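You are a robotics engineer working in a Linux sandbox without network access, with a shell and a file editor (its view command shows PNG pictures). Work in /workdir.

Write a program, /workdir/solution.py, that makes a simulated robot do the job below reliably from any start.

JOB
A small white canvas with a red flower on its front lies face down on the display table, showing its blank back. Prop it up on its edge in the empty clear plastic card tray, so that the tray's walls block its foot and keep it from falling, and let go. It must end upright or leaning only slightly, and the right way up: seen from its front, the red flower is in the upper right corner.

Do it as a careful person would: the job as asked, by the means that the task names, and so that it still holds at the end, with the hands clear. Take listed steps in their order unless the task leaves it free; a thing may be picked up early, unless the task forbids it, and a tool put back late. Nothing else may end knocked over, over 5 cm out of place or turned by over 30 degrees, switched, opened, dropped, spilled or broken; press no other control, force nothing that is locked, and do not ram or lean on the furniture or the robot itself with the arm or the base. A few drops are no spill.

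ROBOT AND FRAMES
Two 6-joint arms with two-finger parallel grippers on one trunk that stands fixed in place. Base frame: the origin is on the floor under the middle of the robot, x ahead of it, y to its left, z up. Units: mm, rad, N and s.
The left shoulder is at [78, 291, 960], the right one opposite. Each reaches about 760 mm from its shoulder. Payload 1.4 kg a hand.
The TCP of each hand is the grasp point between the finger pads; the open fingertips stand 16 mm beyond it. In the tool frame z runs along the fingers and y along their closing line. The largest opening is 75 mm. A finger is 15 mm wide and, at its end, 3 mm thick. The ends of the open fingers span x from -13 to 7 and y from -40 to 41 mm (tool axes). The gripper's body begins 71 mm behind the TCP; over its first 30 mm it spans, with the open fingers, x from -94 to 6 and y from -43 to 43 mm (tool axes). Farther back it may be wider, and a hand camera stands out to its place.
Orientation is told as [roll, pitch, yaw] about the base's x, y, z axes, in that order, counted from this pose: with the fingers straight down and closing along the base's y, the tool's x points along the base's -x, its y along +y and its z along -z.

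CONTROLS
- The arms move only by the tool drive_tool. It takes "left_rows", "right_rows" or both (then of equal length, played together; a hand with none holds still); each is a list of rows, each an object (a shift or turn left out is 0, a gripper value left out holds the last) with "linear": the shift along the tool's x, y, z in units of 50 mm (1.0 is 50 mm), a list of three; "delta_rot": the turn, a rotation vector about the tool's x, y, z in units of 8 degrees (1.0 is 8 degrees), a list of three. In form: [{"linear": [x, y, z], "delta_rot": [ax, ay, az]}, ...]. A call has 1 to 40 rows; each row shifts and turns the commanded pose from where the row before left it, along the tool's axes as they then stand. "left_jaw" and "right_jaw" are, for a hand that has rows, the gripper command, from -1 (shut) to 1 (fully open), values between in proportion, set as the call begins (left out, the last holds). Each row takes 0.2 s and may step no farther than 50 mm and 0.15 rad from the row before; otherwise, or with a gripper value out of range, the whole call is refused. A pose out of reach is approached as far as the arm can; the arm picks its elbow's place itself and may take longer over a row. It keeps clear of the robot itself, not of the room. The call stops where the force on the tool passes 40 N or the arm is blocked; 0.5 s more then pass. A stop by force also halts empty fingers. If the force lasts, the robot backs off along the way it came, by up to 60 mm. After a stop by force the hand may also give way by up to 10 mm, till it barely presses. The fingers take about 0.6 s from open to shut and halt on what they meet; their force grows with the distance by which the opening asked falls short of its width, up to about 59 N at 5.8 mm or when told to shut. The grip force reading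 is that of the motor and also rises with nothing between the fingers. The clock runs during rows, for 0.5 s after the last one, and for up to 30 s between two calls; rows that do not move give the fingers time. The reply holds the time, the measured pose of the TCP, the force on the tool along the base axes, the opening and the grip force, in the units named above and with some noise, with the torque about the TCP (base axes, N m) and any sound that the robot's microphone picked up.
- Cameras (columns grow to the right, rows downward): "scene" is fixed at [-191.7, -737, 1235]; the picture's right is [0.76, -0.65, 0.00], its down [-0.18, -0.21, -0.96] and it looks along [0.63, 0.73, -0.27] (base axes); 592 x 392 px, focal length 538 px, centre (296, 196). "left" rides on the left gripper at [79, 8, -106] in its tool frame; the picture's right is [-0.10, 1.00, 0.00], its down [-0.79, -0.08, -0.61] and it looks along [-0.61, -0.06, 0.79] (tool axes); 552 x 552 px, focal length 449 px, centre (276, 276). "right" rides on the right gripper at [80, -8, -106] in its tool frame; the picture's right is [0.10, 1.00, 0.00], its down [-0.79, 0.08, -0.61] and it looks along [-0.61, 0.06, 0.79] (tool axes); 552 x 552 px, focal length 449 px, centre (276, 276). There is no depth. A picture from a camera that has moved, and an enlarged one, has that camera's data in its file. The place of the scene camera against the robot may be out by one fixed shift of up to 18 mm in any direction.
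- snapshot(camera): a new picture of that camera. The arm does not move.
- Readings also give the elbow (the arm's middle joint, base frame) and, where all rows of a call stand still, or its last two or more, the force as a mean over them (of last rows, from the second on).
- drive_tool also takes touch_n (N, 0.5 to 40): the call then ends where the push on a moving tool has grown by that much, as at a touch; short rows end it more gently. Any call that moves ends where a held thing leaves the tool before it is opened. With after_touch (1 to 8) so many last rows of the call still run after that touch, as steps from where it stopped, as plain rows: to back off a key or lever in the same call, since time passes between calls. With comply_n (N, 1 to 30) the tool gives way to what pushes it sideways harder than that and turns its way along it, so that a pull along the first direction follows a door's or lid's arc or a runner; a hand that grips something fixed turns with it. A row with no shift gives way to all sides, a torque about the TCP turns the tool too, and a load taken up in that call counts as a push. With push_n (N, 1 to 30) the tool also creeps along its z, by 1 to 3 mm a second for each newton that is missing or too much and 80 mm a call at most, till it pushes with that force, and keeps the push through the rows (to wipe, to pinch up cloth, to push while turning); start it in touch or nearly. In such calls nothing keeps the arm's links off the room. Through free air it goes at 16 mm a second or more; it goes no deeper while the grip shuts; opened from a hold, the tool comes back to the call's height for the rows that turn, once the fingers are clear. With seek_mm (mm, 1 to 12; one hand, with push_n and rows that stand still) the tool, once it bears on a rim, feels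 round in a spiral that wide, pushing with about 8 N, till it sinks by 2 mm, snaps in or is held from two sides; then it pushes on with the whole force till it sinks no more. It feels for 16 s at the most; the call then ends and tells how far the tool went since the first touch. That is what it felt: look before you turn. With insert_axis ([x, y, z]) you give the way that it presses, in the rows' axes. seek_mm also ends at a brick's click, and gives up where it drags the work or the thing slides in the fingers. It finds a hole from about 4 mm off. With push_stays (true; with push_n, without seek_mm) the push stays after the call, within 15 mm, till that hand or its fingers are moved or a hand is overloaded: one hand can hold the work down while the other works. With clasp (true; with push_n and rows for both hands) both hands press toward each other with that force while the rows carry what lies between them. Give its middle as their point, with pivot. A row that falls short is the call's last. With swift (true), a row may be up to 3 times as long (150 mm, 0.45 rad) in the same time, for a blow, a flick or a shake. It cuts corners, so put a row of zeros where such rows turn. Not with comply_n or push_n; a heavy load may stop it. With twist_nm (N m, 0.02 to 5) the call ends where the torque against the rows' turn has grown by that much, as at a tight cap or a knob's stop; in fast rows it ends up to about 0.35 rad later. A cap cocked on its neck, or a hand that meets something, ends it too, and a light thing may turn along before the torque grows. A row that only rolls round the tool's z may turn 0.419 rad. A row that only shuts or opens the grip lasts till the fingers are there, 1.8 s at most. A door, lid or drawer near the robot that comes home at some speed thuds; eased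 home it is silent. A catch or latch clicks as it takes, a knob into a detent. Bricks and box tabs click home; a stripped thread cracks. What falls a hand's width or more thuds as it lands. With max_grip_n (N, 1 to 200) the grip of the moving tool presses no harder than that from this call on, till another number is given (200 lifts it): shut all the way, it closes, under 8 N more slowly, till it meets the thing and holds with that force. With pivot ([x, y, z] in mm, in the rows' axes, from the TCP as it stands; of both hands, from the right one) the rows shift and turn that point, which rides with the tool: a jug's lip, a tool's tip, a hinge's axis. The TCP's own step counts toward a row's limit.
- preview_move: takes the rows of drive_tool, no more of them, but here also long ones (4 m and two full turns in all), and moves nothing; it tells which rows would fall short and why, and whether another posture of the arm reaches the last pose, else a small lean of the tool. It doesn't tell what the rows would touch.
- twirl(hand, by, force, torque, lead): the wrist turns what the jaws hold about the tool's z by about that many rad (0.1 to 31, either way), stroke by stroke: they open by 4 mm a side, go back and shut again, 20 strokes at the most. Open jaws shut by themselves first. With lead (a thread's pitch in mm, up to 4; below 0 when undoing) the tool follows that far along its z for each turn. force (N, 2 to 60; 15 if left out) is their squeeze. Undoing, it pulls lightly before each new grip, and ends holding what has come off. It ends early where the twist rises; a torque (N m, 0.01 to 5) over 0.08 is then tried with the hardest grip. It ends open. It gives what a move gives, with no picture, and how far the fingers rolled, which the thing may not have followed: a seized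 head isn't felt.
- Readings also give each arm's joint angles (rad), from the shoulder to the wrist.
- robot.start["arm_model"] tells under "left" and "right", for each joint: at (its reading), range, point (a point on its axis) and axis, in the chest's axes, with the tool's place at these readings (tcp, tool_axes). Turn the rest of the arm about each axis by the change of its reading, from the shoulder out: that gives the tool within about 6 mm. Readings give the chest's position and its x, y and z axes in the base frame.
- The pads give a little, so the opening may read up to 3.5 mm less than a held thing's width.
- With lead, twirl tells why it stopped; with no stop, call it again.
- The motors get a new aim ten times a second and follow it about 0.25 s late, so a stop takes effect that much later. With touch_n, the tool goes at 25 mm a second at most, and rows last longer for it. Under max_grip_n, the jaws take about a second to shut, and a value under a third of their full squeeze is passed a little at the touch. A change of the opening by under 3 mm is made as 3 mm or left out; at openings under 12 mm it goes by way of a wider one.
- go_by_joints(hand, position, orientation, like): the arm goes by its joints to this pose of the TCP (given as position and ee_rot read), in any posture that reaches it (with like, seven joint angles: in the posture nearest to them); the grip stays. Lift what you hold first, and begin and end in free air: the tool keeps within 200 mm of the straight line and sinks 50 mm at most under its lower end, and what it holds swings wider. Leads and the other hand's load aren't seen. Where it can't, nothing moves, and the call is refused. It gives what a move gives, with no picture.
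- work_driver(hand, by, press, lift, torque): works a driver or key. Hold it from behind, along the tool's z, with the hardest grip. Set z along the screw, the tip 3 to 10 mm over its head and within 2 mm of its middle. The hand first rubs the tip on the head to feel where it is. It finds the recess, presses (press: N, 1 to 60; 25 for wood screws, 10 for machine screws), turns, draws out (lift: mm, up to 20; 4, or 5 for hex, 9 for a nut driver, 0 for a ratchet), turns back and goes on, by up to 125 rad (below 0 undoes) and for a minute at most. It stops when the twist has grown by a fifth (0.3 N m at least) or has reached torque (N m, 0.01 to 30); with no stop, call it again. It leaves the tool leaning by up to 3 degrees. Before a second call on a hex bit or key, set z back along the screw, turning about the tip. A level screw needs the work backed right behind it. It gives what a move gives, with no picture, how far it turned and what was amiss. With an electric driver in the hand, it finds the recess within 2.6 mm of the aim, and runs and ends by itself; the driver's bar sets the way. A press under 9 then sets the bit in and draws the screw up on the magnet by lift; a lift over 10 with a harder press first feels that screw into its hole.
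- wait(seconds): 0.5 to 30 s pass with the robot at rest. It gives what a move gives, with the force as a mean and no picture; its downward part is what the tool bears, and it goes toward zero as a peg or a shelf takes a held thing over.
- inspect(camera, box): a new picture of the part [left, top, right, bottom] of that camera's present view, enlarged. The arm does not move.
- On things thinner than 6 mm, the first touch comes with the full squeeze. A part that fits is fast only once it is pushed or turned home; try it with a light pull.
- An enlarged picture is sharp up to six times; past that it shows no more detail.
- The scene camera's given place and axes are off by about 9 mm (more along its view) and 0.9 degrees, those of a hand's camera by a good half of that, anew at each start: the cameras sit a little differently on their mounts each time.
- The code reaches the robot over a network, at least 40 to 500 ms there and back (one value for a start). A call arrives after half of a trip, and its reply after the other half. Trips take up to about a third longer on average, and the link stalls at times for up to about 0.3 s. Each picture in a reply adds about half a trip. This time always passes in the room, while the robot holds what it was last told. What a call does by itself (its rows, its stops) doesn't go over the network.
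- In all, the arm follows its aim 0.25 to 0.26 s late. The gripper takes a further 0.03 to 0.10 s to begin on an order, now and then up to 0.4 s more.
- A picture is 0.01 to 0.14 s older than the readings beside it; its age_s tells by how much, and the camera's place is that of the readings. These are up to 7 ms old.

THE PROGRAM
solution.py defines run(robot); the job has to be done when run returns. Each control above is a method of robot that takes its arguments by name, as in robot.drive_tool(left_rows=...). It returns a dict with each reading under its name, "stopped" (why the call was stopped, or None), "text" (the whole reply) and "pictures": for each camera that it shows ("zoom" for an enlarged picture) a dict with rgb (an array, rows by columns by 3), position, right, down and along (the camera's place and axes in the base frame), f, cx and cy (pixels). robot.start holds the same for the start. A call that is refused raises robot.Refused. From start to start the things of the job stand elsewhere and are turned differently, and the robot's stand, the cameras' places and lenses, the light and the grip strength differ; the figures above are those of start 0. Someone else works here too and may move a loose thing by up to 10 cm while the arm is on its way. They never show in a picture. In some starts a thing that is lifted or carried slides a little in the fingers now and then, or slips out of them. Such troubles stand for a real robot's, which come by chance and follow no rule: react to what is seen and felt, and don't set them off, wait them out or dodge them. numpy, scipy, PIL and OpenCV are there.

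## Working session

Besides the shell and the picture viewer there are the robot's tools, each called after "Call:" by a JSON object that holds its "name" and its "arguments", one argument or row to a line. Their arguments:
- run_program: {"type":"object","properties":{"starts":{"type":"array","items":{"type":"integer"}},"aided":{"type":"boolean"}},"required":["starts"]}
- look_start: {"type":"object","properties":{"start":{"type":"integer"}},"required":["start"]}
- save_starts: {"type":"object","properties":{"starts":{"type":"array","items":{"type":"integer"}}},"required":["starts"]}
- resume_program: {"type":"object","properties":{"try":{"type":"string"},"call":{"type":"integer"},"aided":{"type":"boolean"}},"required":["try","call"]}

Start 0 reads:
time: 0.0
left_position: [293.7, 155.6, 986.7]
left_ee_rot: [-0.009, 0.002, -0.002]
left_wrist_force: [0.1, 0.4, -0.1]
left_wrist_torque: [-0.02, -0.03, 0.03]
left_width: 74.9
left_gripper_force: 0.1
left_joint angles: [0.475, 0.154, 0.0, 1.634, 1.353, 1.562, 0.473]
left_elbow: [113.9, 271.9, 1221.0]
right_position: [315.6, -104.3, 986.4]
right_ee_rot: [0.009, 0.002, 0.002]
right_wrist_force: [0.3, -0.3, -0.4]
right_wrist_torque: [0.02, 0.0, -0.01]
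right_width: 74.9
right_gripper_force: 0.1
right_joint angles: [0.574, 0.33, 0.0, 1.414, 1.395, 1.562, 0.572]
right_elbow: [148.0, -243.0, 1210.0]
chest position: [0.0, -0.0, 960.0]
chest axes: [[1.0, 0.0, 0.0], [0.0, 1.0, 0.0], [0.0, 0.0, 1.0]]
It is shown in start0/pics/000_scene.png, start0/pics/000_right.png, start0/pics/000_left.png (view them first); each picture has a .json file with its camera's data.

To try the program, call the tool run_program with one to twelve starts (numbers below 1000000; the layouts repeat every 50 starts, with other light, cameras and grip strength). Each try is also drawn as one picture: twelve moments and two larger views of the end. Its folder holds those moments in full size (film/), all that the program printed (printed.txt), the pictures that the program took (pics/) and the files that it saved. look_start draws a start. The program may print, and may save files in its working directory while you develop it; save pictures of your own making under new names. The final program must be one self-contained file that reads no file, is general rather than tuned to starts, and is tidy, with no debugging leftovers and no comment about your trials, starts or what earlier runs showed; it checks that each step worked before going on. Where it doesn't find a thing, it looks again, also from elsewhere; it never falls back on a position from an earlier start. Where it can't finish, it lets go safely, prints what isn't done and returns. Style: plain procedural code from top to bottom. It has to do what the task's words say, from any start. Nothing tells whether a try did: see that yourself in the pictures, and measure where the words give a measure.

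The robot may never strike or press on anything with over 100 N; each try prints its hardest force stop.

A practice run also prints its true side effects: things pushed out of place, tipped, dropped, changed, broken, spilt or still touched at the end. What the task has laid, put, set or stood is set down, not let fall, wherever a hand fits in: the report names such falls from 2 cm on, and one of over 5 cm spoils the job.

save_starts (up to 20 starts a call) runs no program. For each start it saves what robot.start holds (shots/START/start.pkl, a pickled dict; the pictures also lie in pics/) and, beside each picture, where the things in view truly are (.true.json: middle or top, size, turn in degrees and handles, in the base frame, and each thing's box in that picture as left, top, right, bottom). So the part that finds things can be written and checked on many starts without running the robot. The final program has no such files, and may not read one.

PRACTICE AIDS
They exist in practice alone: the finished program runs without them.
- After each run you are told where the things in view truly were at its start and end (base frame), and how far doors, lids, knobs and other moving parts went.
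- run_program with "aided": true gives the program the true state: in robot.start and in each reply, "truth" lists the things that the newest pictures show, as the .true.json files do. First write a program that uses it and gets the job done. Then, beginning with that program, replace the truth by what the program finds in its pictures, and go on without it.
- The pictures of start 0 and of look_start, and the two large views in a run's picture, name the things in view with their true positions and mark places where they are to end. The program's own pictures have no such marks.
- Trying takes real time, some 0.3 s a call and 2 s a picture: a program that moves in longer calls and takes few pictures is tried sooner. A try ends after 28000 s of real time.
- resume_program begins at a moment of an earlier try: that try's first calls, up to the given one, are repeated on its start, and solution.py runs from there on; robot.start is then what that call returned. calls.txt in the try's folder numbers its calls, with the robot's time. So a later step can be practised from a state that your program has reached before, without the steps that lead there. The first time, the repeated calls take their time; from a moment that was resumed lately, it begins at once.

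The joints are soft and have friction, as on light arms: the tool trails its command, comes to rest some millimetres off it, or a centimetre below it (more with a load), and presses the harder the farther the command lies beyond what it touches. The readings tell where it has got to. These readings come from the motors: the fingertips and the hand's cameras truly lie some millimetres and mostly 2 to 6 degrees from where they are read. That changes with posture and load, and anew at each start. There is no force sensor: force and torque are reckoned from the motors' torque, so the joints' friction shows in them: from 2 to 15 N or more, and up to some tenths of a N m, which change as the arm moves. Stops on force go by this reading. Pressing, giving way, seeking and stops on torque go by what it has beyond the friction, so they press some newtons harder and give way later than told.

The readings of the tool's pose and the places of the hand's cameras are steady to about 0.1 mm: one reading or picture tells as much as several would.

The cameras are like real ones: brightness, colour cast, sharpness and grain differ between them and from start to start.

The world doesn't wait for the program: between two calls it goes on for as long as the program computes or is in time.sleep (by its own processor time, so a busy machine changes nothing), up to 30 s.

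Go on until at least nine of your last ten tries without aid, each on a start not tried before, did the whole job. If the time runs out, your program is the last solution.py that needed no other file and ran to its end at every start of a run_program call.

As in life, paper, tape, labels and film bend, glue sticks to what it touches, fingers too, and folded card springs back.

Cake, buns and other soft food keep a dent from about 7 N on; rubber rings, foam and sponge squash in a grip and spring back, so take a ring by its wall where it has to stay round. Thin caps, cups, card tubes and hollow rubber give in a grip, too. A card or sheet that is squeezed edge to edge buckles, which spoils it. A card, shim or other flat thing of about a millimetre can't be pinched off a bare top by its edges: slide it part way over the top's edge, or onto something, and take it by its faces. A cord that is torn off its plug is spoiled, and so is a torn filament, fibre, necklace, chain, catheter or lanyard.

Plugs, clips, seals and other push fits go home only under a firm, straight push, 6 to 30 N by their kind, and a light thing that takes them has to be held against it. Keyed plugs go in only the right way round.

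```bash
cd /workdir; ls -la . start0 start0/pics; cat start0/pics/*.json; nproc; free -g
```

```text
.:
total 16
drwxr-xr-x  4 agent agent 4096 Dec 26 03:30 .
drwxr-xr-x 22 root  root  4096 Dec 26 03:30 ..
drwxr-xr-x  2 agent agent 4096 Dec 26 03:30 pics
drwxr-xr-x  3 agent agent 4096 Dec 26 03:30 start0

start0:
total 12
drwxr-xr-x 3 agent agent 4096 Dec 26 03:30 .
drwxr-xr-x 4 agent agent 4096 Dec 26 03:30 ..
drwxr-xr-x 2 agent agent 4096 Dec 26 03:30 pics

start0/pics:
total 1152
drwxr-xr-x 2 agent agent   4096 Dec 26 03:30 .
drwxr-xr-x 3 agent agent   4096 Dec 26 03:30 ..
-rw-r--r-- 1 agent agent    197 Jan  1  1970 000_left.json
-rw-r--r-- 1 agent agent 317083 Jan  1  1970 000_left.png
-rw-r--r-- 1 agent agent    196 Jan  1  1970 000_right.json
-rw-r--r-- 1 agent agent 435836 Jan  1  1970 000_right.png
-rw-r--r-- 1 agent agent    197 Jan  1  1970 000_scene.json
-rw-r--r-- 1 agent agent 399659 Jan  1  1970 000_scene.png
{"position": [214.4, 164.5, 1092.7], "right": [0.101, 0.9949, -0.0086], "down": [0.7893, -0.0748, 0.6094], "along": [0.6057, -0.0684, -0.7928], "f": 449.3, "cx": 276.0, "cy": 276.0, "age_s": 0.029}{"position": [236.0, -113.4, 1093.0], "right": [-0.0974, 0.9952, 0.0103], "down": [0.7889, 0.071, 0.6103], "along": [0.6067, 0.0676, -0.7921], "f": 449.3, "cx": 276.0, "cy": 276.0, "age_s": 0.041}{"position": [-191.7, -737.0, 1235.0], "right": [0.7578, -0.6525, 0.0], "down": [-0.179, -0.2079, -0.9616], "along": [0.6275, 0.7287, -0.2743], "f": 538.5, "cx": 296.0, "cy": 196.0, "age_s": 0.057}2
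               total        used        free      shared  buff/cache   available
Mem:               3           0           3           0           0           3
Swap:              0           0           0
```

View /workdir/start0/pics/000_scene.png

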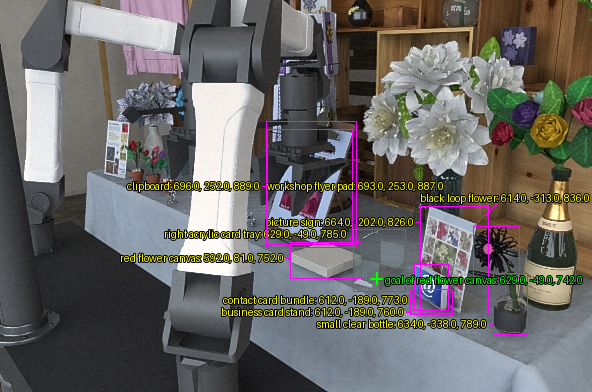

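View /workdir/start0/pics/000_right.png

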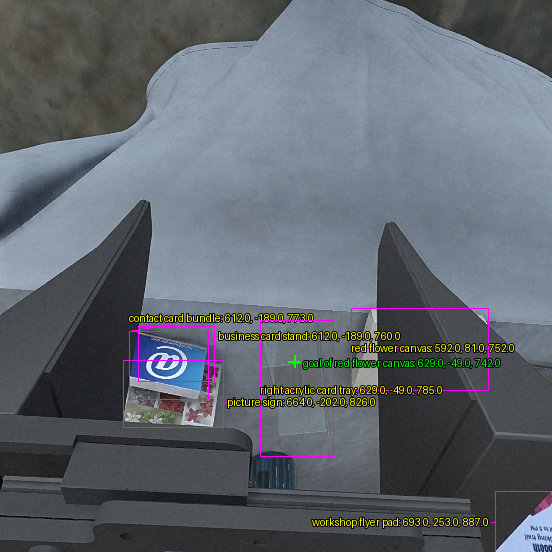

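View /workdir/start0/pics/000_left.png

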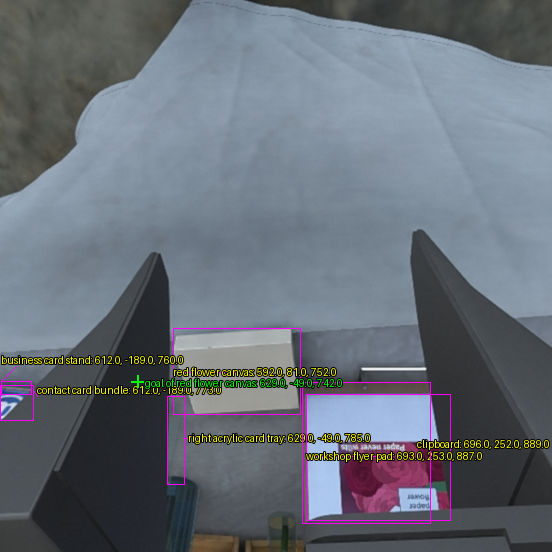

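Call:
{"name": "save_starts", "arguments": {
  "starts": [0,1,2,3,4,5,6,7,8,9,10,11,12,13,14,15,16,17,18,19]
}}

```text
shots/0: start.pkl, pics/000_scene.true.json, pics/000_right.true.json, pics/000_left.true.json
shots/1: start.pkl, pics/000_scene.true.json, pics/000_right.true.json, pics/000_left.true.json
shots/2: start.pkl, pics/000_scene.true.json, pics/000_right.true.json, pics/000_left.true.json
shots/3: start.pkl, pics/000_scene.true.json, pics/000_right.true.json, pics/000_left.true.json
shots/4: start.pkl, pics/000_scene.true.json, pics/000_right.true.json, pics/000_left.true.json
shots/5: start.pkl, pics/000_scene.true.json, pics/000_right.true.json, pics/000_left.true.json
shots/6: start.pkl, pics/000_scene.true.json, pics/000_right.true.json, pics/000_left.true.json
shots/7: start.pkl, pics/000_scene.true.json, pics/000_right.true.json, pics/000_left.true.json
shots/8: start.pkl, pics/000_scene.true.json, pics/000_right.true.json, pics/000_left.true.json
shots/9: start.pkl, pics/000_scene.true.json, pics/000_right.true.json, pics/000_left.true.json
shots/10: start.pkl, pics/000_scene.true.json, pics/000_right.true.json, pics/000_left.true.json
shots/11: start.pkl, pics/000_scene.true.json, pics/000_right.true.json, pics/000_left.true.json
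shots/12: start.pkl, pics/000_scene.true.json, pics/000_right.true.json, pics/000_left.true.json
shots/13: start.pkl, pics/000_scene.true.json, pics/000_right.true.json, pics/000_left.true.json
shots/14: start.pkl, pics/000_scene.true.json, pics/000_right.true.json, pics/000_left.true.json
shots/15: start.pkl, pics/000_scene.true.json, pics/000_right.true.json, pics/000_left.true.json
shots/16: start.pkl, pics/000_scene.true.json, pics/000_right.true.json, pics/000_left.true.json
shots/17: start.pkl, pics/000_scene.true.json, pics/000_right.true.json, pics/000_left.true.json
shots/18: start.pkl, pics/000_scene.true.json, pics/000_right.true.json, pics/000_left.true.json
shots/19: start.pkl, pics/000_scene.true.json, pics/000_right.true.json, pics/000_left.true.json
```

Call:
{"name": "look_start", "arguments": {
  "start": 1
}}

```text
time: 0.0
left_position: [298.4, 150.2, 986.3]
left_ee_rot: [0.005, -0.004, -0.003]
left_wrist_force: [0.4, -0.1, 0.0]
left_wrist_torque: [0.01, 0.0, 0.05]
left_width: 75.1
left_gripper_force: 0.1
left_joint angles: [0.492, 0.182, 0.0, 1.602, 1.358, 1.578, 0.489]
left_elbow: [120.0, 268.0, 1220.2]
right_position: [308.3, -128.8, 986.6]
right_ee_rot: [-0.004, -0.005, 0.004]
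right_wrist_force: [-1.0, -0.5, 0.2]
right_wrist_torque: [0.02, 0.01, 0.01]
right_width: 75.1
right_gripper_force: 0.0
right_joint angles: [0.532, 0.253, 0.0, 1.513, 1.372, 1.576, 0.529]
right_elbow: [134.2, -256.0, 1215.9]
chest position: [0.2, 0.1, 960.0]
chest axes: [[1.0, -0.0002, 0.0], [0.0002, 1.0, 0.0], [0.0, 0.0, 1.0]]
pictures: runs/002_start1/pics/000_scene.png, runs/002_start1/pics/000_right.png, runs/002_start1/pics/000_left.png
```

Call:
{"name": "save_starts", "arguments": {
  "starts": [20,21,22,23,24,25,26,27,28,29]
}}

```text
shots/20: start.pkl, pics/000_scene.true.json, pics/000_right.true.json, pics/000_left.true.json
shots/21: start.pkl, pics/000_scene.true.json, pics/000_right.true.json, pics/000_left.true.json
shots/22: start.pkl, pics/000_scene.true.json, pics/000_right.true.json, pics/000_left.true.json
shots/23: start.pkl, pics/000_scene.true.json, pics/000_right.true.json, pics/000_left.true.json
shots/24: start.pkl, pics/000_scene.true.json, pics/000_right.true.json, pics/000_left.true.json
shots/25: start.pkl, pics/000_scene.true.json, pics/000_right.true.json, pics/000_left.true.json
shots/26: start.pkl, pics/000_scene.true.json, pics/000_right.true.json, pics/000_left.true.json
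shots/27: start.pkl, pics/000_scene.true.json, pics/000_right.true.json, pics/000_left.true.json
shots/28: start.pkl, pics/000_scene.true.json, pics/000_right.true.json, pics/000_left.true.json
shots/29: start.pkl, pics/000_scene.true.json, pics/000_right.true.json, pics/000_left.true.json
```

```bash
cd /workdir; cat shots/0/pics/000_scene.true.json; echo; cat shots/0/pics/000_left.true.json; echo; python3 -c "
import pickle,pprint
d=pickle.load(open('shots/0/start.pkl','rb'))
for k,v in d.items():
    if k=='pictures':
        for c,p in v.items(): print(c,{a:(b if a!='rgb' else b.shape) for a,b in p.items()})
    else: print(k); pprint.pprint(v)
"
```

```text
{"time_s": 0.0, "things": [{"name": "red flower canvas", "centre": [592.0, 81.0, 752.0], "size": [108.0, 25.0, 122.0], "yaw": 180.0, "tilt": 90, "foot_top_z": [740.0, 765.0], "box": [290, 242, 361, 278]}, {"name": "right card tray", "top": [629.0, -49.0, 742.0], "size": [110.0, 54.0], "yaw": 13.0}, {"name": "contact card bundle", "centre": [612.0, -189.0, 773.0], "size": [78.0, 14.0, 62.0], "yaw": -104.0, "tilt": 0, "foot_top_z": [742.0, 804.0], "box": [414, 264, 448, 310]}, {"name": "black loop flower", "centre": [614.0, -313.0, 836.0], "size": [82.0, 64.0, 179.0], "yaw": -89.0, "tilt": 3, "foot_top_z": [744.0, 927.0], "box": [473, 226, 519, 278]}, {"name": "right acrylic card tray", "centre": [629.0, -49.0, 785.0], "size": [120.0, 62.0, 90.0], "yaw": 13.0, "tilt": 0, "foot_top_z": [740.0, 830.0], "box": [353, 229, 405, 291]}, {"name": "picture sign", "centre": [664.0, -202.0, 826.0], "size": [128.0, 77.0, 171.0], "yaw": -104.0, "tilt": 0, "foot_top_z": [740.0, 911.0], "box": [420, 206, 488, 313]}, {"name": "business card stand", "centre": [612.0, -189.0, 760.0], "size": [90.0, 24.0, 40.0], "yaw": -104.0, "tilt":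 0, "foot_top_z": [740.0, 780.0], "box": [410, 289, 452, 314]}, {"name": "workshop flyer pad", "centre": [693.0, 253.0, 887.0], "size": [216.0, 1.0, 279.0], "yaw": -95.0, "tilt": 23, "foot_top_z": [759.0, 1016.0], "box": [267, 129, 352, 244]}, {"name": "clipboard", "centre": [696.0, 252.0, 889.0], "size": [225.0, 3.0, 315.0], "yaw": -95.0, "tilt": 23, "foot_top_z": [744.0, 1035.0], "box": [266, 121, 356, 247]}, {"name": "small clear bottle", "centre": [634.0, -338.0, 789.0], "size": [52.0, 52.0, 98.0], "yaw": -90.0, "tilt": 0, "foot_top_z": [740.0, 838.0], "box": [493, 273, 527, 334]}]}
{"time_s": 0.0, "things": [{"name": "red flower canvas", "centre": [592.0, 81.0, 752.0], "size": [108.0, 25.0, 122.0], "yaw": 180.0, "tilt": 90, "foot_top_z": [740.0, 765.0], "box": [173, 328, 300, 414]}, {"name": "right card tray", "top": [629.0, -49.0, 742.0], "size": [110.0, 54.0], "yaw": 13.0}, {"name": "contact card bundle", "centre": [612.0, -189.0, 773.0], "size": [78.0, 14.0, 62.0], "yaw": -104.0, "tilt": 0, "foot_top_z": [742.0, 804.0], "box": [0, 385, 33, 420]}, {"name": "black loop flower", "centre": [614.0, -313.0, 836.0], "size": [82.0, 64.0, 179.0], "yaw": -89.0, "tilt": 3, "foot_top_z": [744.0, 927.0]}, {"name": "right acrylic card tray", "centre": [629.0, -49.0, 785.0], "size": [120.0, 62.0, 90.0], "yaw": 13.0, "tilt": 0, "foot_top_z": [740.0, 830.0], "box": [167, 396, 184, 484]}, {"name": "picture sign", "centre": [664.0, -202.0, 826.0], "size": [128.0, 77.0, 171.0], "yaw": -104.0, "tilt": 0, "foot_top_z": [740.0, 911.0]}, {"name": "business card stand", "centre": [612.0, -189.0, 760.0], "size": [90.0, 24.0, 40.0], "yaw": -104.0, "tilt": 0, "foot_top_z": [740.0, 780.0], "box": [1, 381, 31, 394]}, {"name": "workshop flyer pad", "centre": [693.0, 253.0, 887.0], "size": [216.0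, 1.0, 279.0], "yaw": -95.0, "tilt": 23, "foot_top_z": [759.0, 1016.0], "box": [306, 394, 450, 520]}, {"name": "clipboard", "centre": [696.0, 252.0, 889.0], "size": [225.0, 3.0, 315.0], "yaw": -95.0, "tilt": 23, "foot_top_z": [744.0, 1035.0], "box": [302, 382, 430, 523]}, {"name": "small clear bottle", "centre": [634.0, -338.0, 789.0], "size": [52.0, 52.0, 98.0], "yaw": -90.0, "tilt": 0, "foot_top_z": [740.0, 838.0]}]}
stopped
None
text
('time: 0.0\n'
 'left_position: [293.7, 155.6, 986.7]\n'
 'left_ee_rot: [-0.009, 0.002, -0.002]\n'
 'left_wrist_force: [0.1, 0.4, -0.1]\n'
 'left_wrist_torque: [-0.02, -0.03, 0.03]\n'
 'left_width: 74.9\n'
 'left_gripper_force: 0.1\n'
 'left_joint angles: [0.475, 0.154, 0.0, 1.634, 1.353, 1.562, 0.473]\n'
 'left_elbow: [113.9, 271.9, 1221.0]\n'
 'right_position: [315.6, -104.3, 986.4]\n'
 'right_ee_rot: [0.009, 0.002, 0.002]\n'
 'right_wrist_force: [0.3, -0.3, -0.4]\n'
 'right_wrist_torque: [0.02, 0.0, -0.01]\n'
 'right_width: 74.9\n'
 'right_gripper_force: 0.1\n'
 'right_joint angles: [0.574, 0.33, 0.0, 1.414, 1.395, 1.562, 0.572]\n'
 'right_elbow: [148.0, -243.0, 1210.0]\n'
 'chest position: [0.0, -0.0, 960.0]\n'
 'chest axes: [[1.0, 0.0, 0.0], [0.0, 1.0, 0.0], [0.0, 0.0, 1.0]]')
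time
0.0
left_position
[293.7, 155.6, 986.7]
left_ee_rot
[-0.009, 0.002, -0.002]
left_wrist_force
[0.1, 0.4, -0.1]
left_wrist_torque
[-0.02, -0.03, 0.03]
left_width
74.9
left_gripper_force
0.1
left_joint angles
[0.475, 0.154, 0.0, 1.634, 1.353, 1.562, 0.473]
left_elbow
[113.9, 271.9, 1221.0]
right_position
[315.6, -104.3, 986.4]
right_ee_rot
[0.009, 0.002, 0.002]
right_wrist_force
[0.3, -0.3, -0.4]
right_wrist_torque
[0.02, 0.0, -0.01]
right_width
74.9
right_gripper_force
0.1
right_joint angles
[0.574, 0.33, 0.0, 1.414, 1.395, 1.562, 0.572]
right_elbow
[148.0, -243.0, 1210.0]
chest position
[0.0, -0.0, 960.0]
chest axes
[[1.0, 0.0, 0.0], [0.0, 1.0, 0.0], [0.0, 0.0, 1.0]]
scene {'position': array([-191.7, -737. , 1235. ]), 'right': array([ 0.7578, -0.6525,  0.    ]), 'down': array([-0.179 , -0.2079, -0.9616]), 'along': array([ 0.6275,  0.7287, -0.2743]), 'f': 538.5, 'cx': 296.0, 'cy': 196.0, 'age_s': 0.057, 'rgb': (392, 592, 3)}
right {'position': array([ 236. , -113.4, 1093. ]), 'right': array([-0.0974,  0.9952,  0.0103]), 'down': array([0.7889, 0.071 , 0.6103]), 'along': array([ 0.6067,  0.0676, -0.7921]), 'f': 449.3, 'cx': 276.0, 'cy': 276.0, 'age_s': 0.041, 'rgb': (552, 552, 3)}
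left {'position': array([ 214.4,  164.5, 1092.7]), 'right': array([ 0.101 ,  0.9949, -0.0086]), 'down': array([ 0.7893, -0.0748,  0.6094]), 'along': array([ 0.6057, -0.0684, -0.7928]), 'f': 449.3, 'cx': 276.0, 'cy': 276.0, 'age_s': 0.029, 'rgb': (552, 552, 3)}
arm_model
{'left': {'at': [0.4749, 0.15429, 0.0, 1.63293, 1.35228, 1.56137, 0.47298],
          'axis': [[0.0, 0.0, -1.0],
                   [0.4573, 0.8893, 0.0],
                   [0.0, 0.0, 0.0],
                   [0.4573, 0.8893, 0.0],
                   [0.4573, 0.8893, 0.0],
                   [0.8893, -0.4573, 0.002],
                   [0.0025, 0.0093, 1.0]],
          'point': [[60.0, 300.0, -40.9],
                    [77.8, 290.8, 0.0],
                    [77.8, 290.8, 0.0],
                    [113.9, 272.3, 260.9],
                    [338.1, 157.0, 266.8],
                    [373.4, 138.9, 192.9],
                    [338.2, 156.6, 157.6]],
          'range': [[-2.58309, 3.01942],
                    [-1.53589, 2.05949],
                    [0.0, 0.0],
                    [0.03491, 3.05433],
                    [-1.53589, 1.53589],
                    [0.03491, 3.10669],
                    [-2.05949, 2.05949]],
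          'slides': [False, False, False, False, False, False, False],
          'tcp': [293.8, 155.5, 26.7],
          'tool_axes': [[-1.0, 0.002, 0.0025],
                        [0.002, 1.0, -0.0093],
                        [-0.0025, -0.0093, -1.0]]},
 'right': {'at': [0.57439, 0.32952, 0.0, 1.41459, 1.39399, 1.56207, 0.57299],
           'axis': [[0.0, 0.0, 1.0],
                    [-0.5433, 0.8395, 0.0],
                    [0.0, 0.0, 0.0],
                    [-0.5433, 0.8395, 0.0],
                    [-0.5433, 0.8395, 0.0],
                    [-0.8395, -0.5433, -0.0036],
                    [-0.0017, 0.0093, -1.0]],
           'point': [[60.0, -300.0, -40.9],
                     [76.8, -289.1, 0.0],
                     [76.8, -289.1, 0.0],
                     [148.5, -242.7, 249.8],
                     [359.8, -106.0, 266.7],
                     [393.2, -84.4, 192.8],
                     [360.0, -105.5, 157.4]],
           'range': [[-2.58309, 3.01942],
                     [-1.53589, 2.05949],
                     [0.0, 0.0],
                     [0.03491, 3.05433],
                     [-1.53589, 1.53589],
                     [0.03491, 3.10669],
                     [-2.05949, 2.05949]],
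           'slides': [False, False, False, False, False, False, False],
           'tcp': [315.7, -104.4, 26.4],
           'tool_axes': [[-1.0, -0.0013, 0.0017],
                         [-0.0013, 1.0, 0.0093],
                         [-0.0017, 0.0093, -1.0]]}}
```

```bash
cd /workdir; python3 -c "
import json,pickle
for s in range(30):
    T={}
    for c in ['scene','left','right']:
        for t in json.load(open(f'shots/{s}/pics/000_{c}.true.json'))['things']:
            T[t['name']]=t
    d=pickle.load(open(f'shots/{s}/start.pkl','rb'))
    c=T['red flower canvas'];t=T['right acrylic card tray']
    print(s,c['centre'],c['size'],c['yaw'],c['tilt'],'|',t['centre'],t['size'],t['yaw'],'|',T['right card tray']['size'], d['chest position'],d['pictures']['scene']['position'])
    print('     ',[(k[:10],v['centre'],v['yaw']) for k,v in T.items() if 'centre' in v and k not in('red flower canvas','right acrylic card tray','workshop flyer pad','contact card bundle')])
"
python3 -c "
from PIL import Image
import pickle
for c in ['scene','left','right']:
    ims=[Image.fromarray(pickle.load(open(f'/workdir/shots/{s}/start.pkl','rb'))['pictures'][c]['rgb']) for s in range(12)]
    w,h=ims[0].size
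    M=Image.new('RGB',(w*3,h*4)) if c=='scene' else Image.new('RGB',(w*4,h*3))
    n=3 if c=='scene' else 4
    for i,im in enumerate(ims): M.paste(im,((i%n)*w,(i//n)*h))
    M.save(f'/workdir/pics/m_{c}.png')
"
```

```text
0 [592.0, 81.0, 752.0] [108.0, 25.0, 122.0] 180.0 90 | [629.0, -49.0, 785.0] [120.0, 62.0, 90.0] 13.0 | [110.0, 54.0] [0.0, -0.0, 960.0] [-191.7 -737.  1235. ]
      [('black loop', [614.0, -313.0, 836.0], -89.0), ('picture si', [664.0, -202.0, 826.0], -104.0), ('business c', [612.0, -189.0, 760.0], -104.0), ('clipboard', [696.0, 252.0, 889.0], -95.0), ('small clea', [634.0, -338.0, 789.0], -90.0)]
1 [593.0, 81.0, 752.0] [108.0, 25.0, 122.0] 180.0 90 | [608.0, -35.0, 785.0] [120.0, 62.0, 90.0] 9.0 | [110.0, 54.0] [0.2, 0.1, 960.0] [  46.  -931.9 1084.9]
      [('black loop', [614.0, -313.0, 836.0], -89.0), ('picture si', [664.0, -202.0, 826.0], -104.0), ('business c', [611.0, -189.0, 760.0], -104.0), ('clipboard', [697.0, 252.0, 889.0], -95.0), ('small clea', [634.0, -338.0, 789.0], -90.0)]Traceback (most recent call last):
  File "<string>", line 10, in <module>
    print(s,c['centre'],c['size'],c['yaw'],c['tilt'],'|',t['centre'],t['size'],t['yaw'],'|',T['right card tray']['size'], d['chest position'],d['pictures']['scene']['position'])
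                                                                                            ~^^^^^^^^^^^^^^^^^^^
KeyError: 'right card tray'
```

View /workdir/pics/m_scene.png

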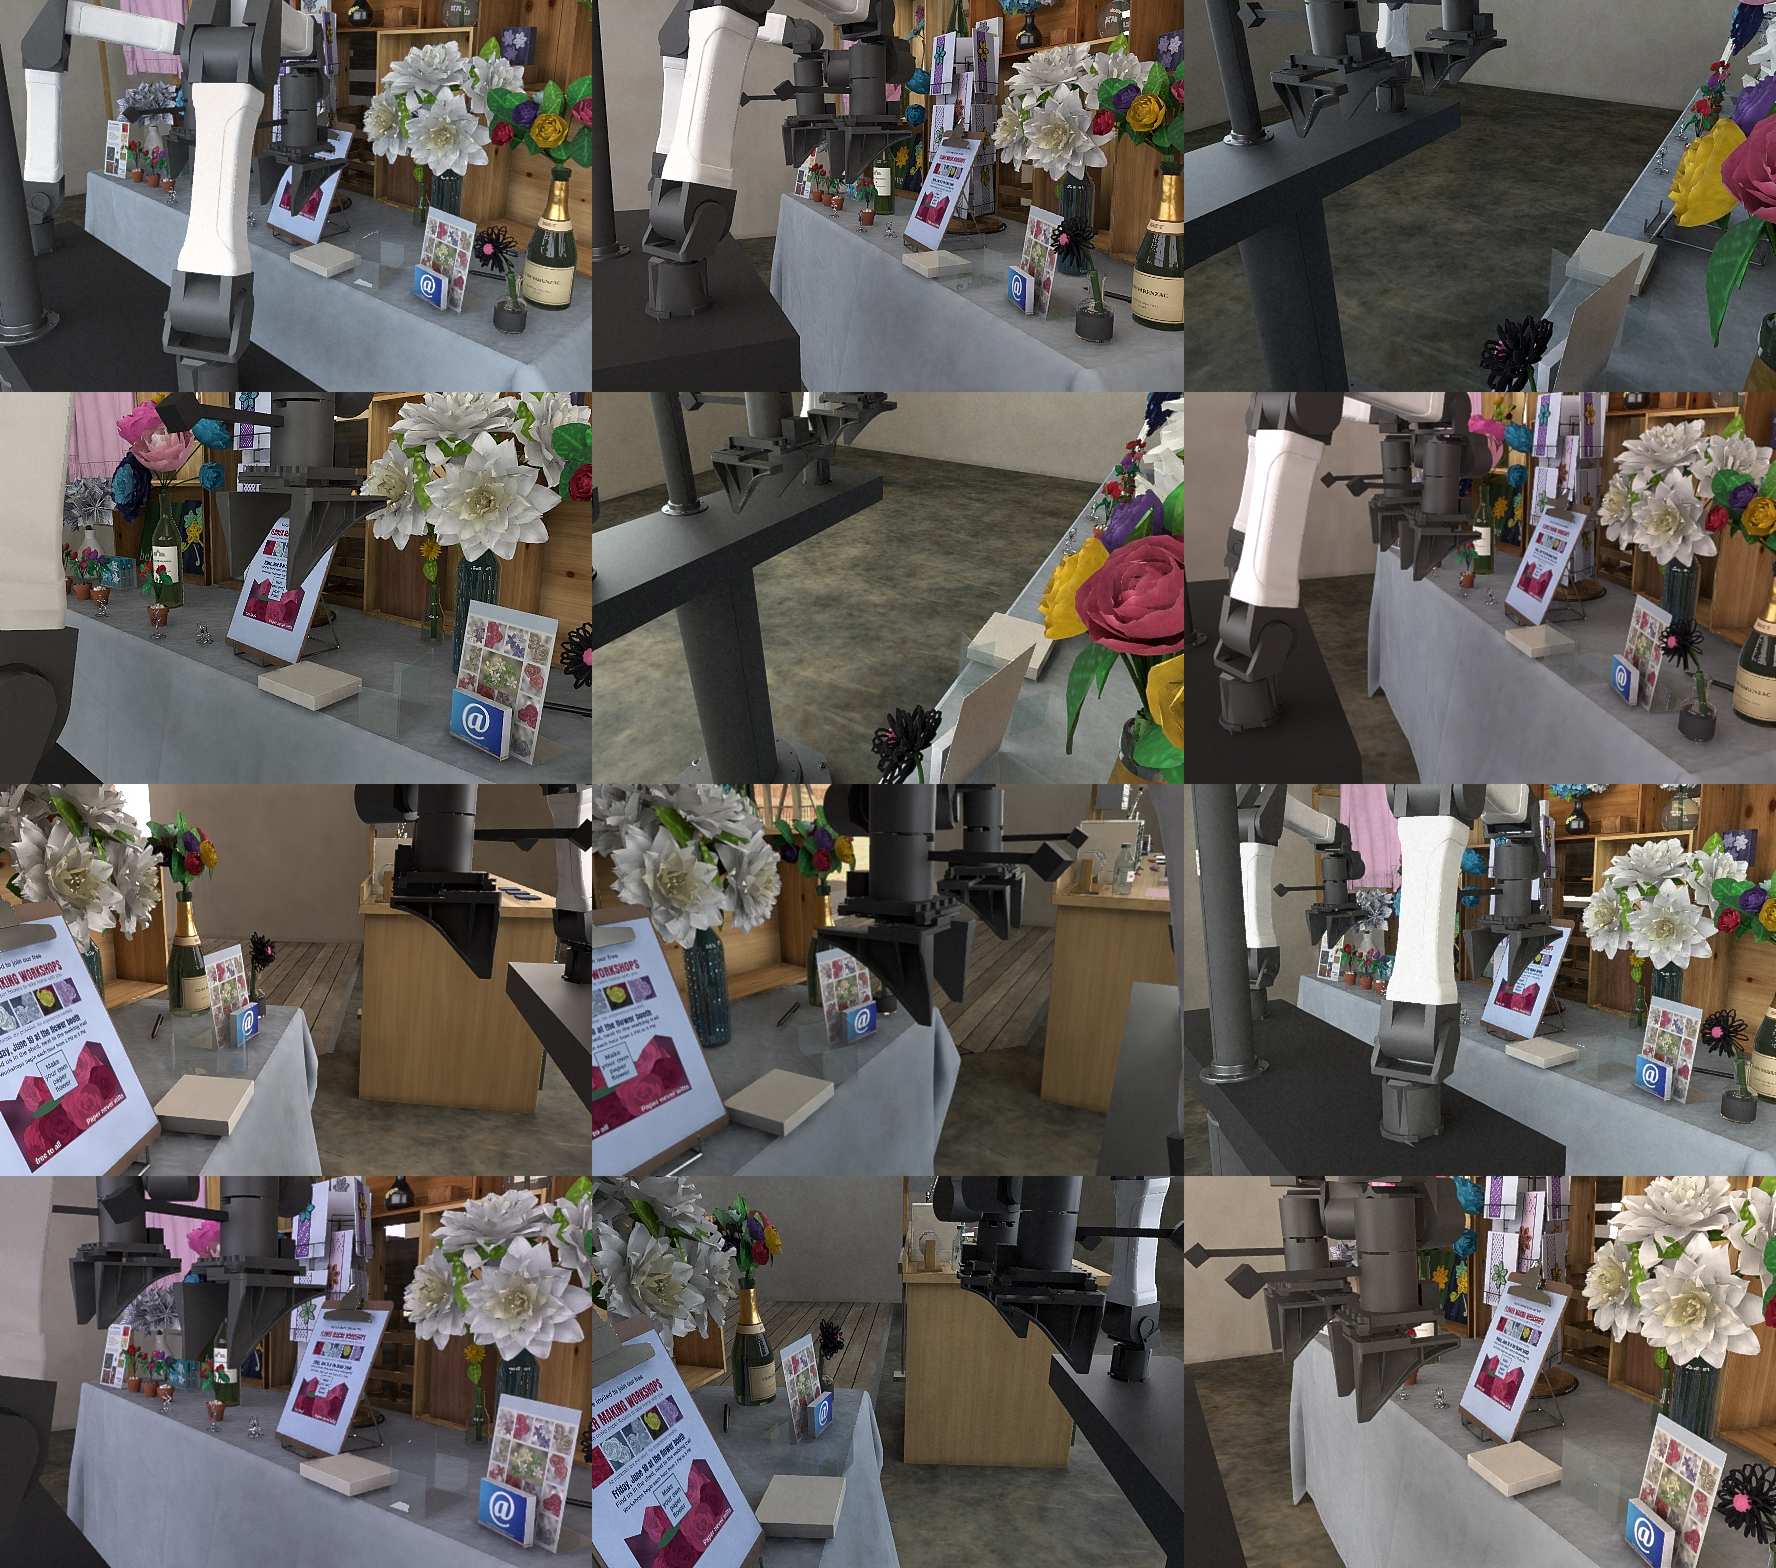

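View /workdir/pics/m_right.png

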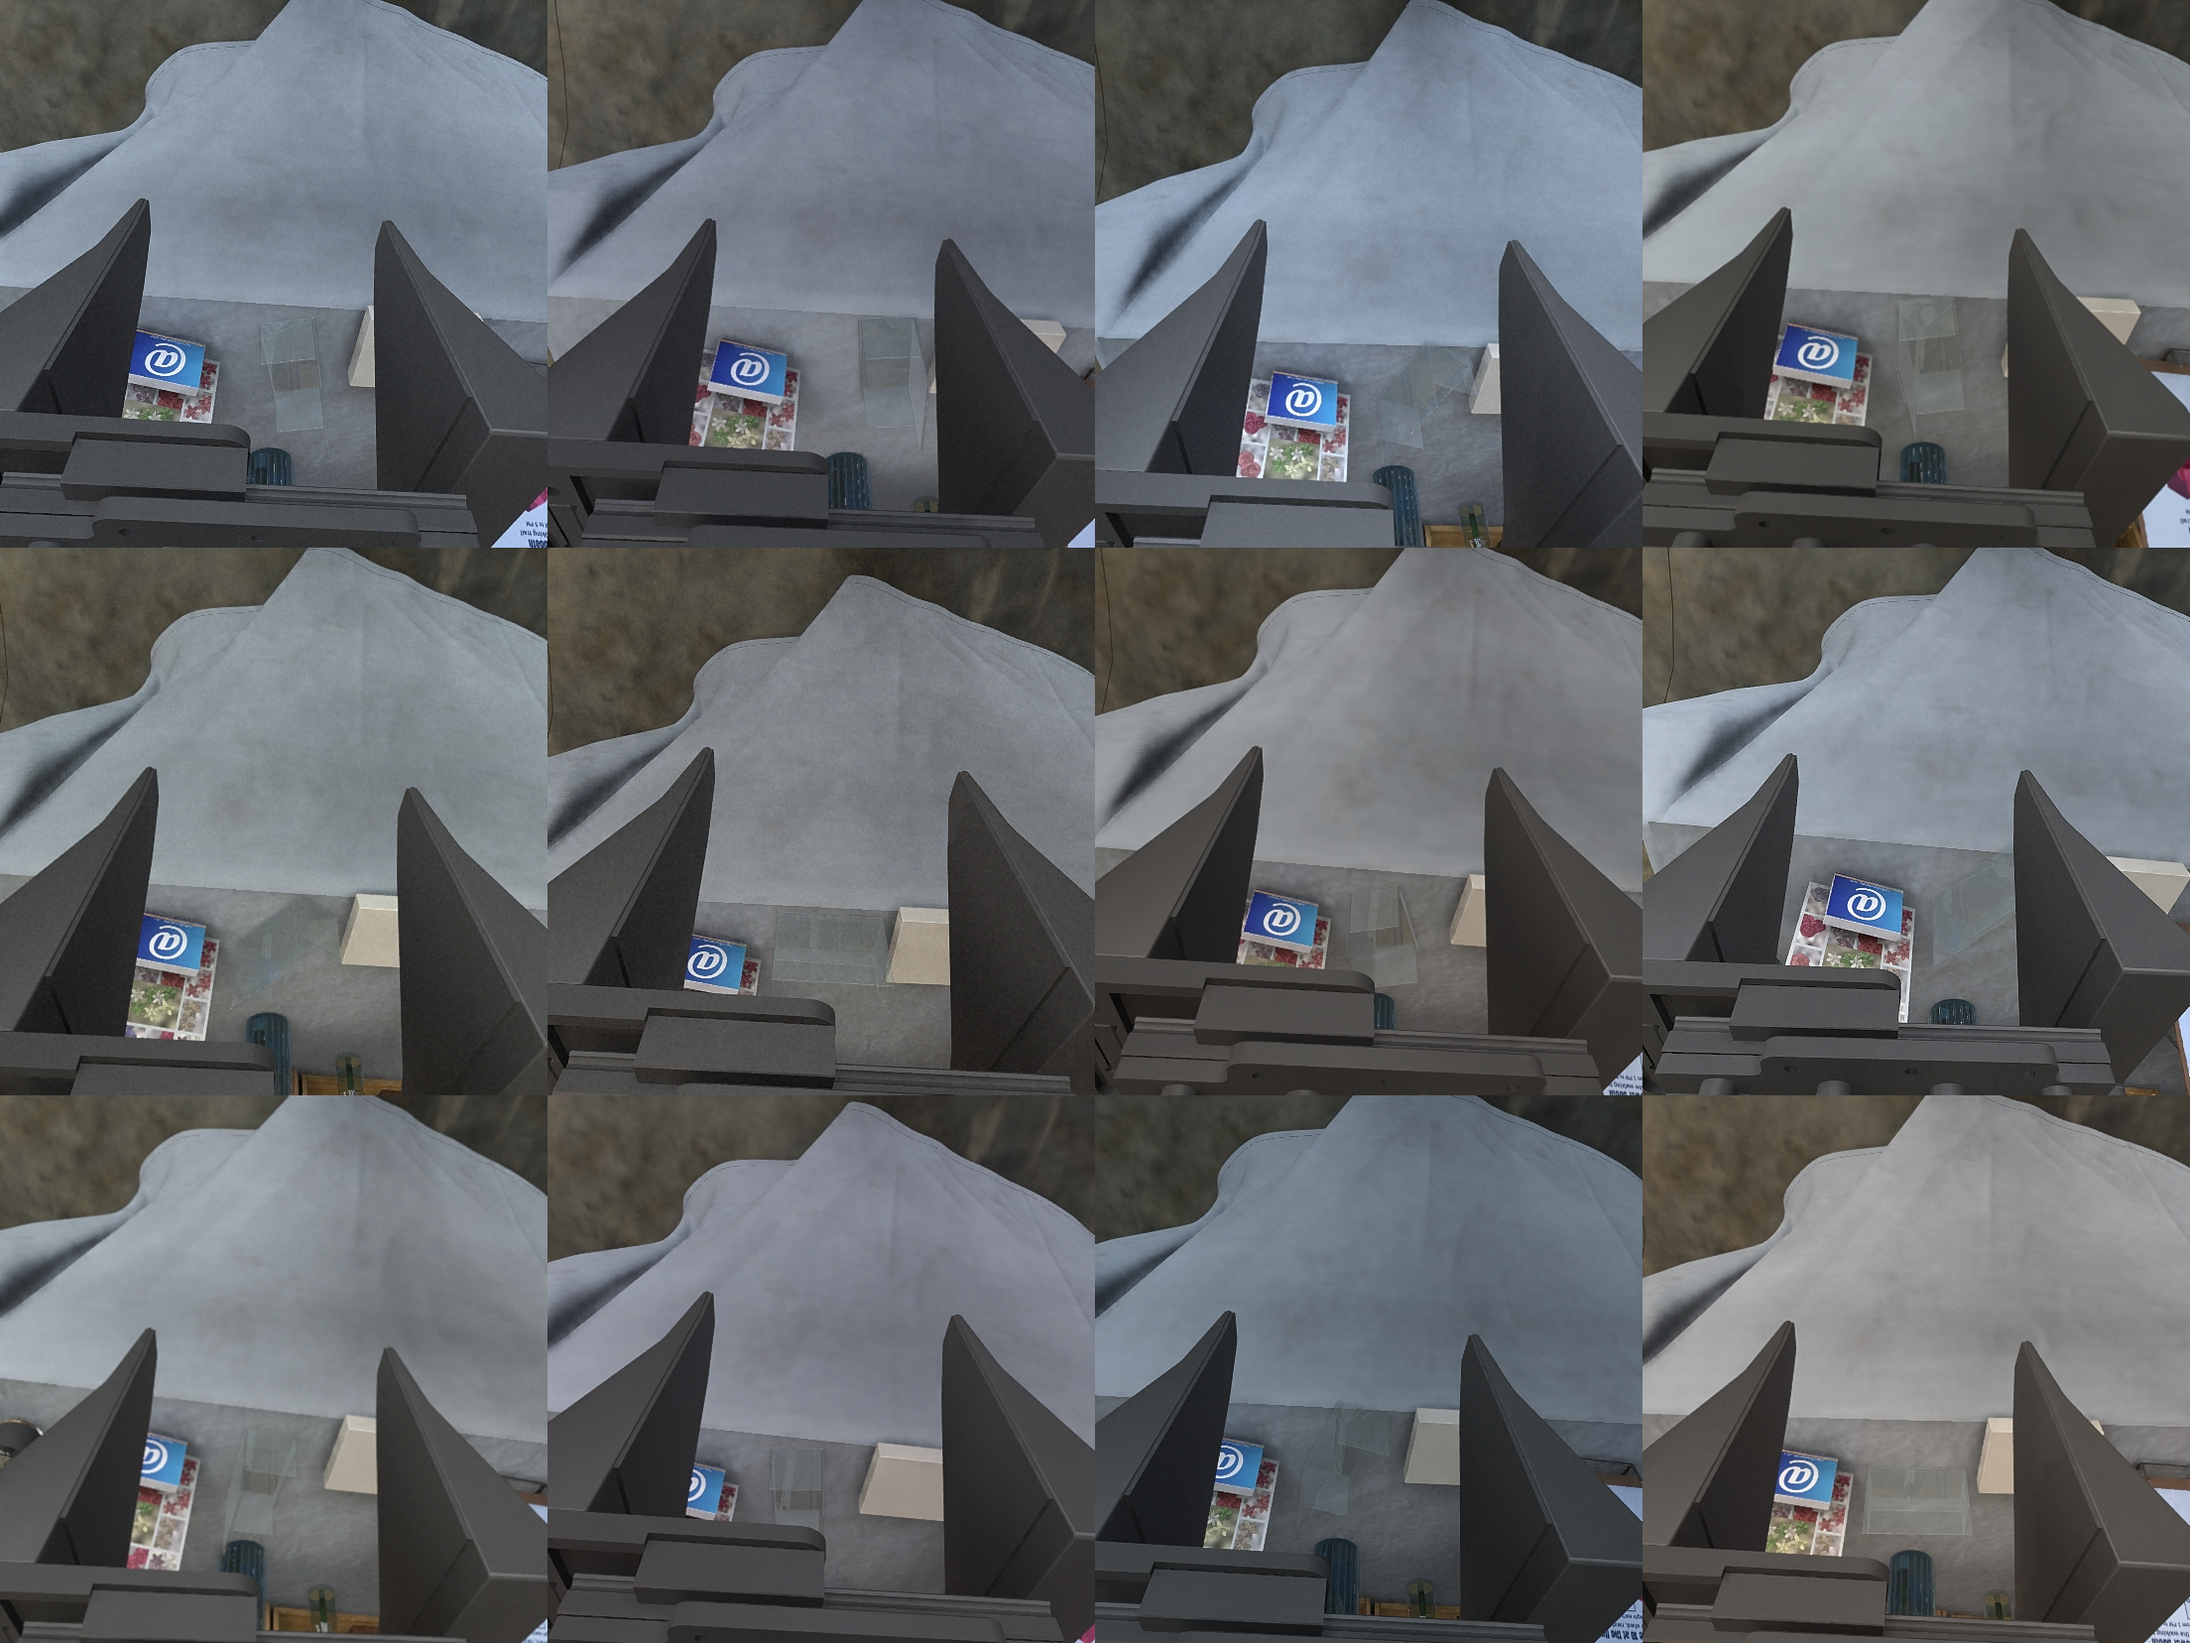

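```bash
cd /workdir; cat > lay.py <<'E'
import json,pickle,sys,os
for s in sorted(map(int,os.listdir('shots'))):
    T={}
    for c in ['scene','left','right']:
        for t in json.load(open(f'shots/{s}/pics/000_{c}.true.json'))['things']:
            T[t['name']]=t
    d=pickle.load(open(f'shots/{s}/start.pkl','rb'))
    c=T['red flower canvas'];t=T['right acrylic card tray']
    print(s,c['centre'],c['size'],c['yaw'],c['tilt'],'|',t['centre'],t['size'],t['yaw'],'|', d['chest position'],d['pictures']['scene']['position'],T.get('clipboard',{}).get('centre'),T.get('picture sign',{}).get('centre'))
    if s<8: print('     ',[(k,v['centre'],v['size']) for k,v in T.items() if 'centre' in v and k not in('red flower canvas','right acrylic card tray','workshop flyer pad','contact card bundle','clipboard','picture sign','business card stand','black loop flower','small clear bottle')])
E
python3 lay.py
```

```text
0 [592.0, 81.0, 752.0] [108.0, 25.0, 122.0] 180.0 90 | [629.0, -49.0, 785.0] [120.0, 62.0, 90.0] 13.0 | [0.0, -0.0, 960.0] [-191.7 -737.  1235. ] [696.0, 252.0, 889.0] [664.0, -202.0, 826.0]
      []
1 [593.0, 81.0, 752.0] [108.0, 25.0, 122.0] 180.0 90 | [608.0, -35.0, 785.0] [120.0, 62.0, 90.0] 9.0 | [0.2, 0.1, 960.0] [  46.  -931.9 1084.9] [697.0, 252.0, 889.0] [664.0, -202.0, 826.0]
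      []
2 [643.0, 81.0, 752.0] [108.0, 25.0, 122.0] 180.0 90 | [656.0, -46.0, 785.0] [120.0, 62.0, 90.0] 158.0 | [-0.0, -0.1, 959.9] [ 791.6 -604.1 1195.9] None [714.0, -202.0, 826.0]
      []
3 [592.0, -19.0, 752.0] [108.0, 25.0, 122.0] 180.0 90 | [611.0, -166.0, 785.0] [120.0, 62.0, 90.0] -167.0 | [-0.0, -0.1, 960.0] [  15.9 -573.6 1071.1] None [664.0, -302.0, 826.0]
      [('wire flower', [580.0, 679.0, 766.0], [51.0, 42.0, 53.0]), ('potted scarlet roses', [635.0, 509.0, 813.0], [84.0, 67.0, 147.0])]
4 [643.0, 31.0, 752.0] [108.0, 25.0, 122.0] 180.0 90 | [666.0, -102.0, 785.0] [120.0, 62.0, 90.0] 145.0 | [0.0, -0.0, 960.0] [ 809.4 -645.5 1214. ] None [714.0, -252.0, 826.0]
      []
5 [643.0, 31.0, 752.0] [108.0, 25.0, 122.0] 180.0 90 | [640.0, -105.0, 785.0] [120.0, 62.0, 90.0] 88.0 | [-0.0, 0.1, 959.9] [  71.4 -955.4 1193. ] None [714.0, -252.0, 826.0]
      []
6 [643.0, 81.0, 752.0] [108.0, 25.0, 122.0] 180.0 90 | [686.0, -64.0, 785.0] [120.0, 62.0, 90.0] -160.0 | [-0.2, 0.1, 960.0] [ 395.3  716.4 1107. ] None [714.0, -202.0, 826.0]
      []
7 [593.0, 31.0, 752.0] [108.0, 25.0, 122.0] 180.0 90 | [600.0, -105.0, 785.0] [120.0, 62.0, 90.0] 144.0 | [-0.1, 0.0, 959.8] [ 157.6  555.4 1144.4] [697.0, 202.0, 889.0] [664.0, -252.0, 826.0]Traceback (most recent call last):
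  File "/workdir/lay.py", line 10, in <module>
    if s<8: print('     ',[(k,v['centre'],v['size']) for k,v in T.items() if 'centre' in v and k not in('red flower canvas','right acrylic card tray','workshop flyer pad','contact card bundle','clipboard','picture sign','business card stand','black loop flower','small clear bottle')])
                                          ~^^^^^^^^
KeyError: 'size'
```

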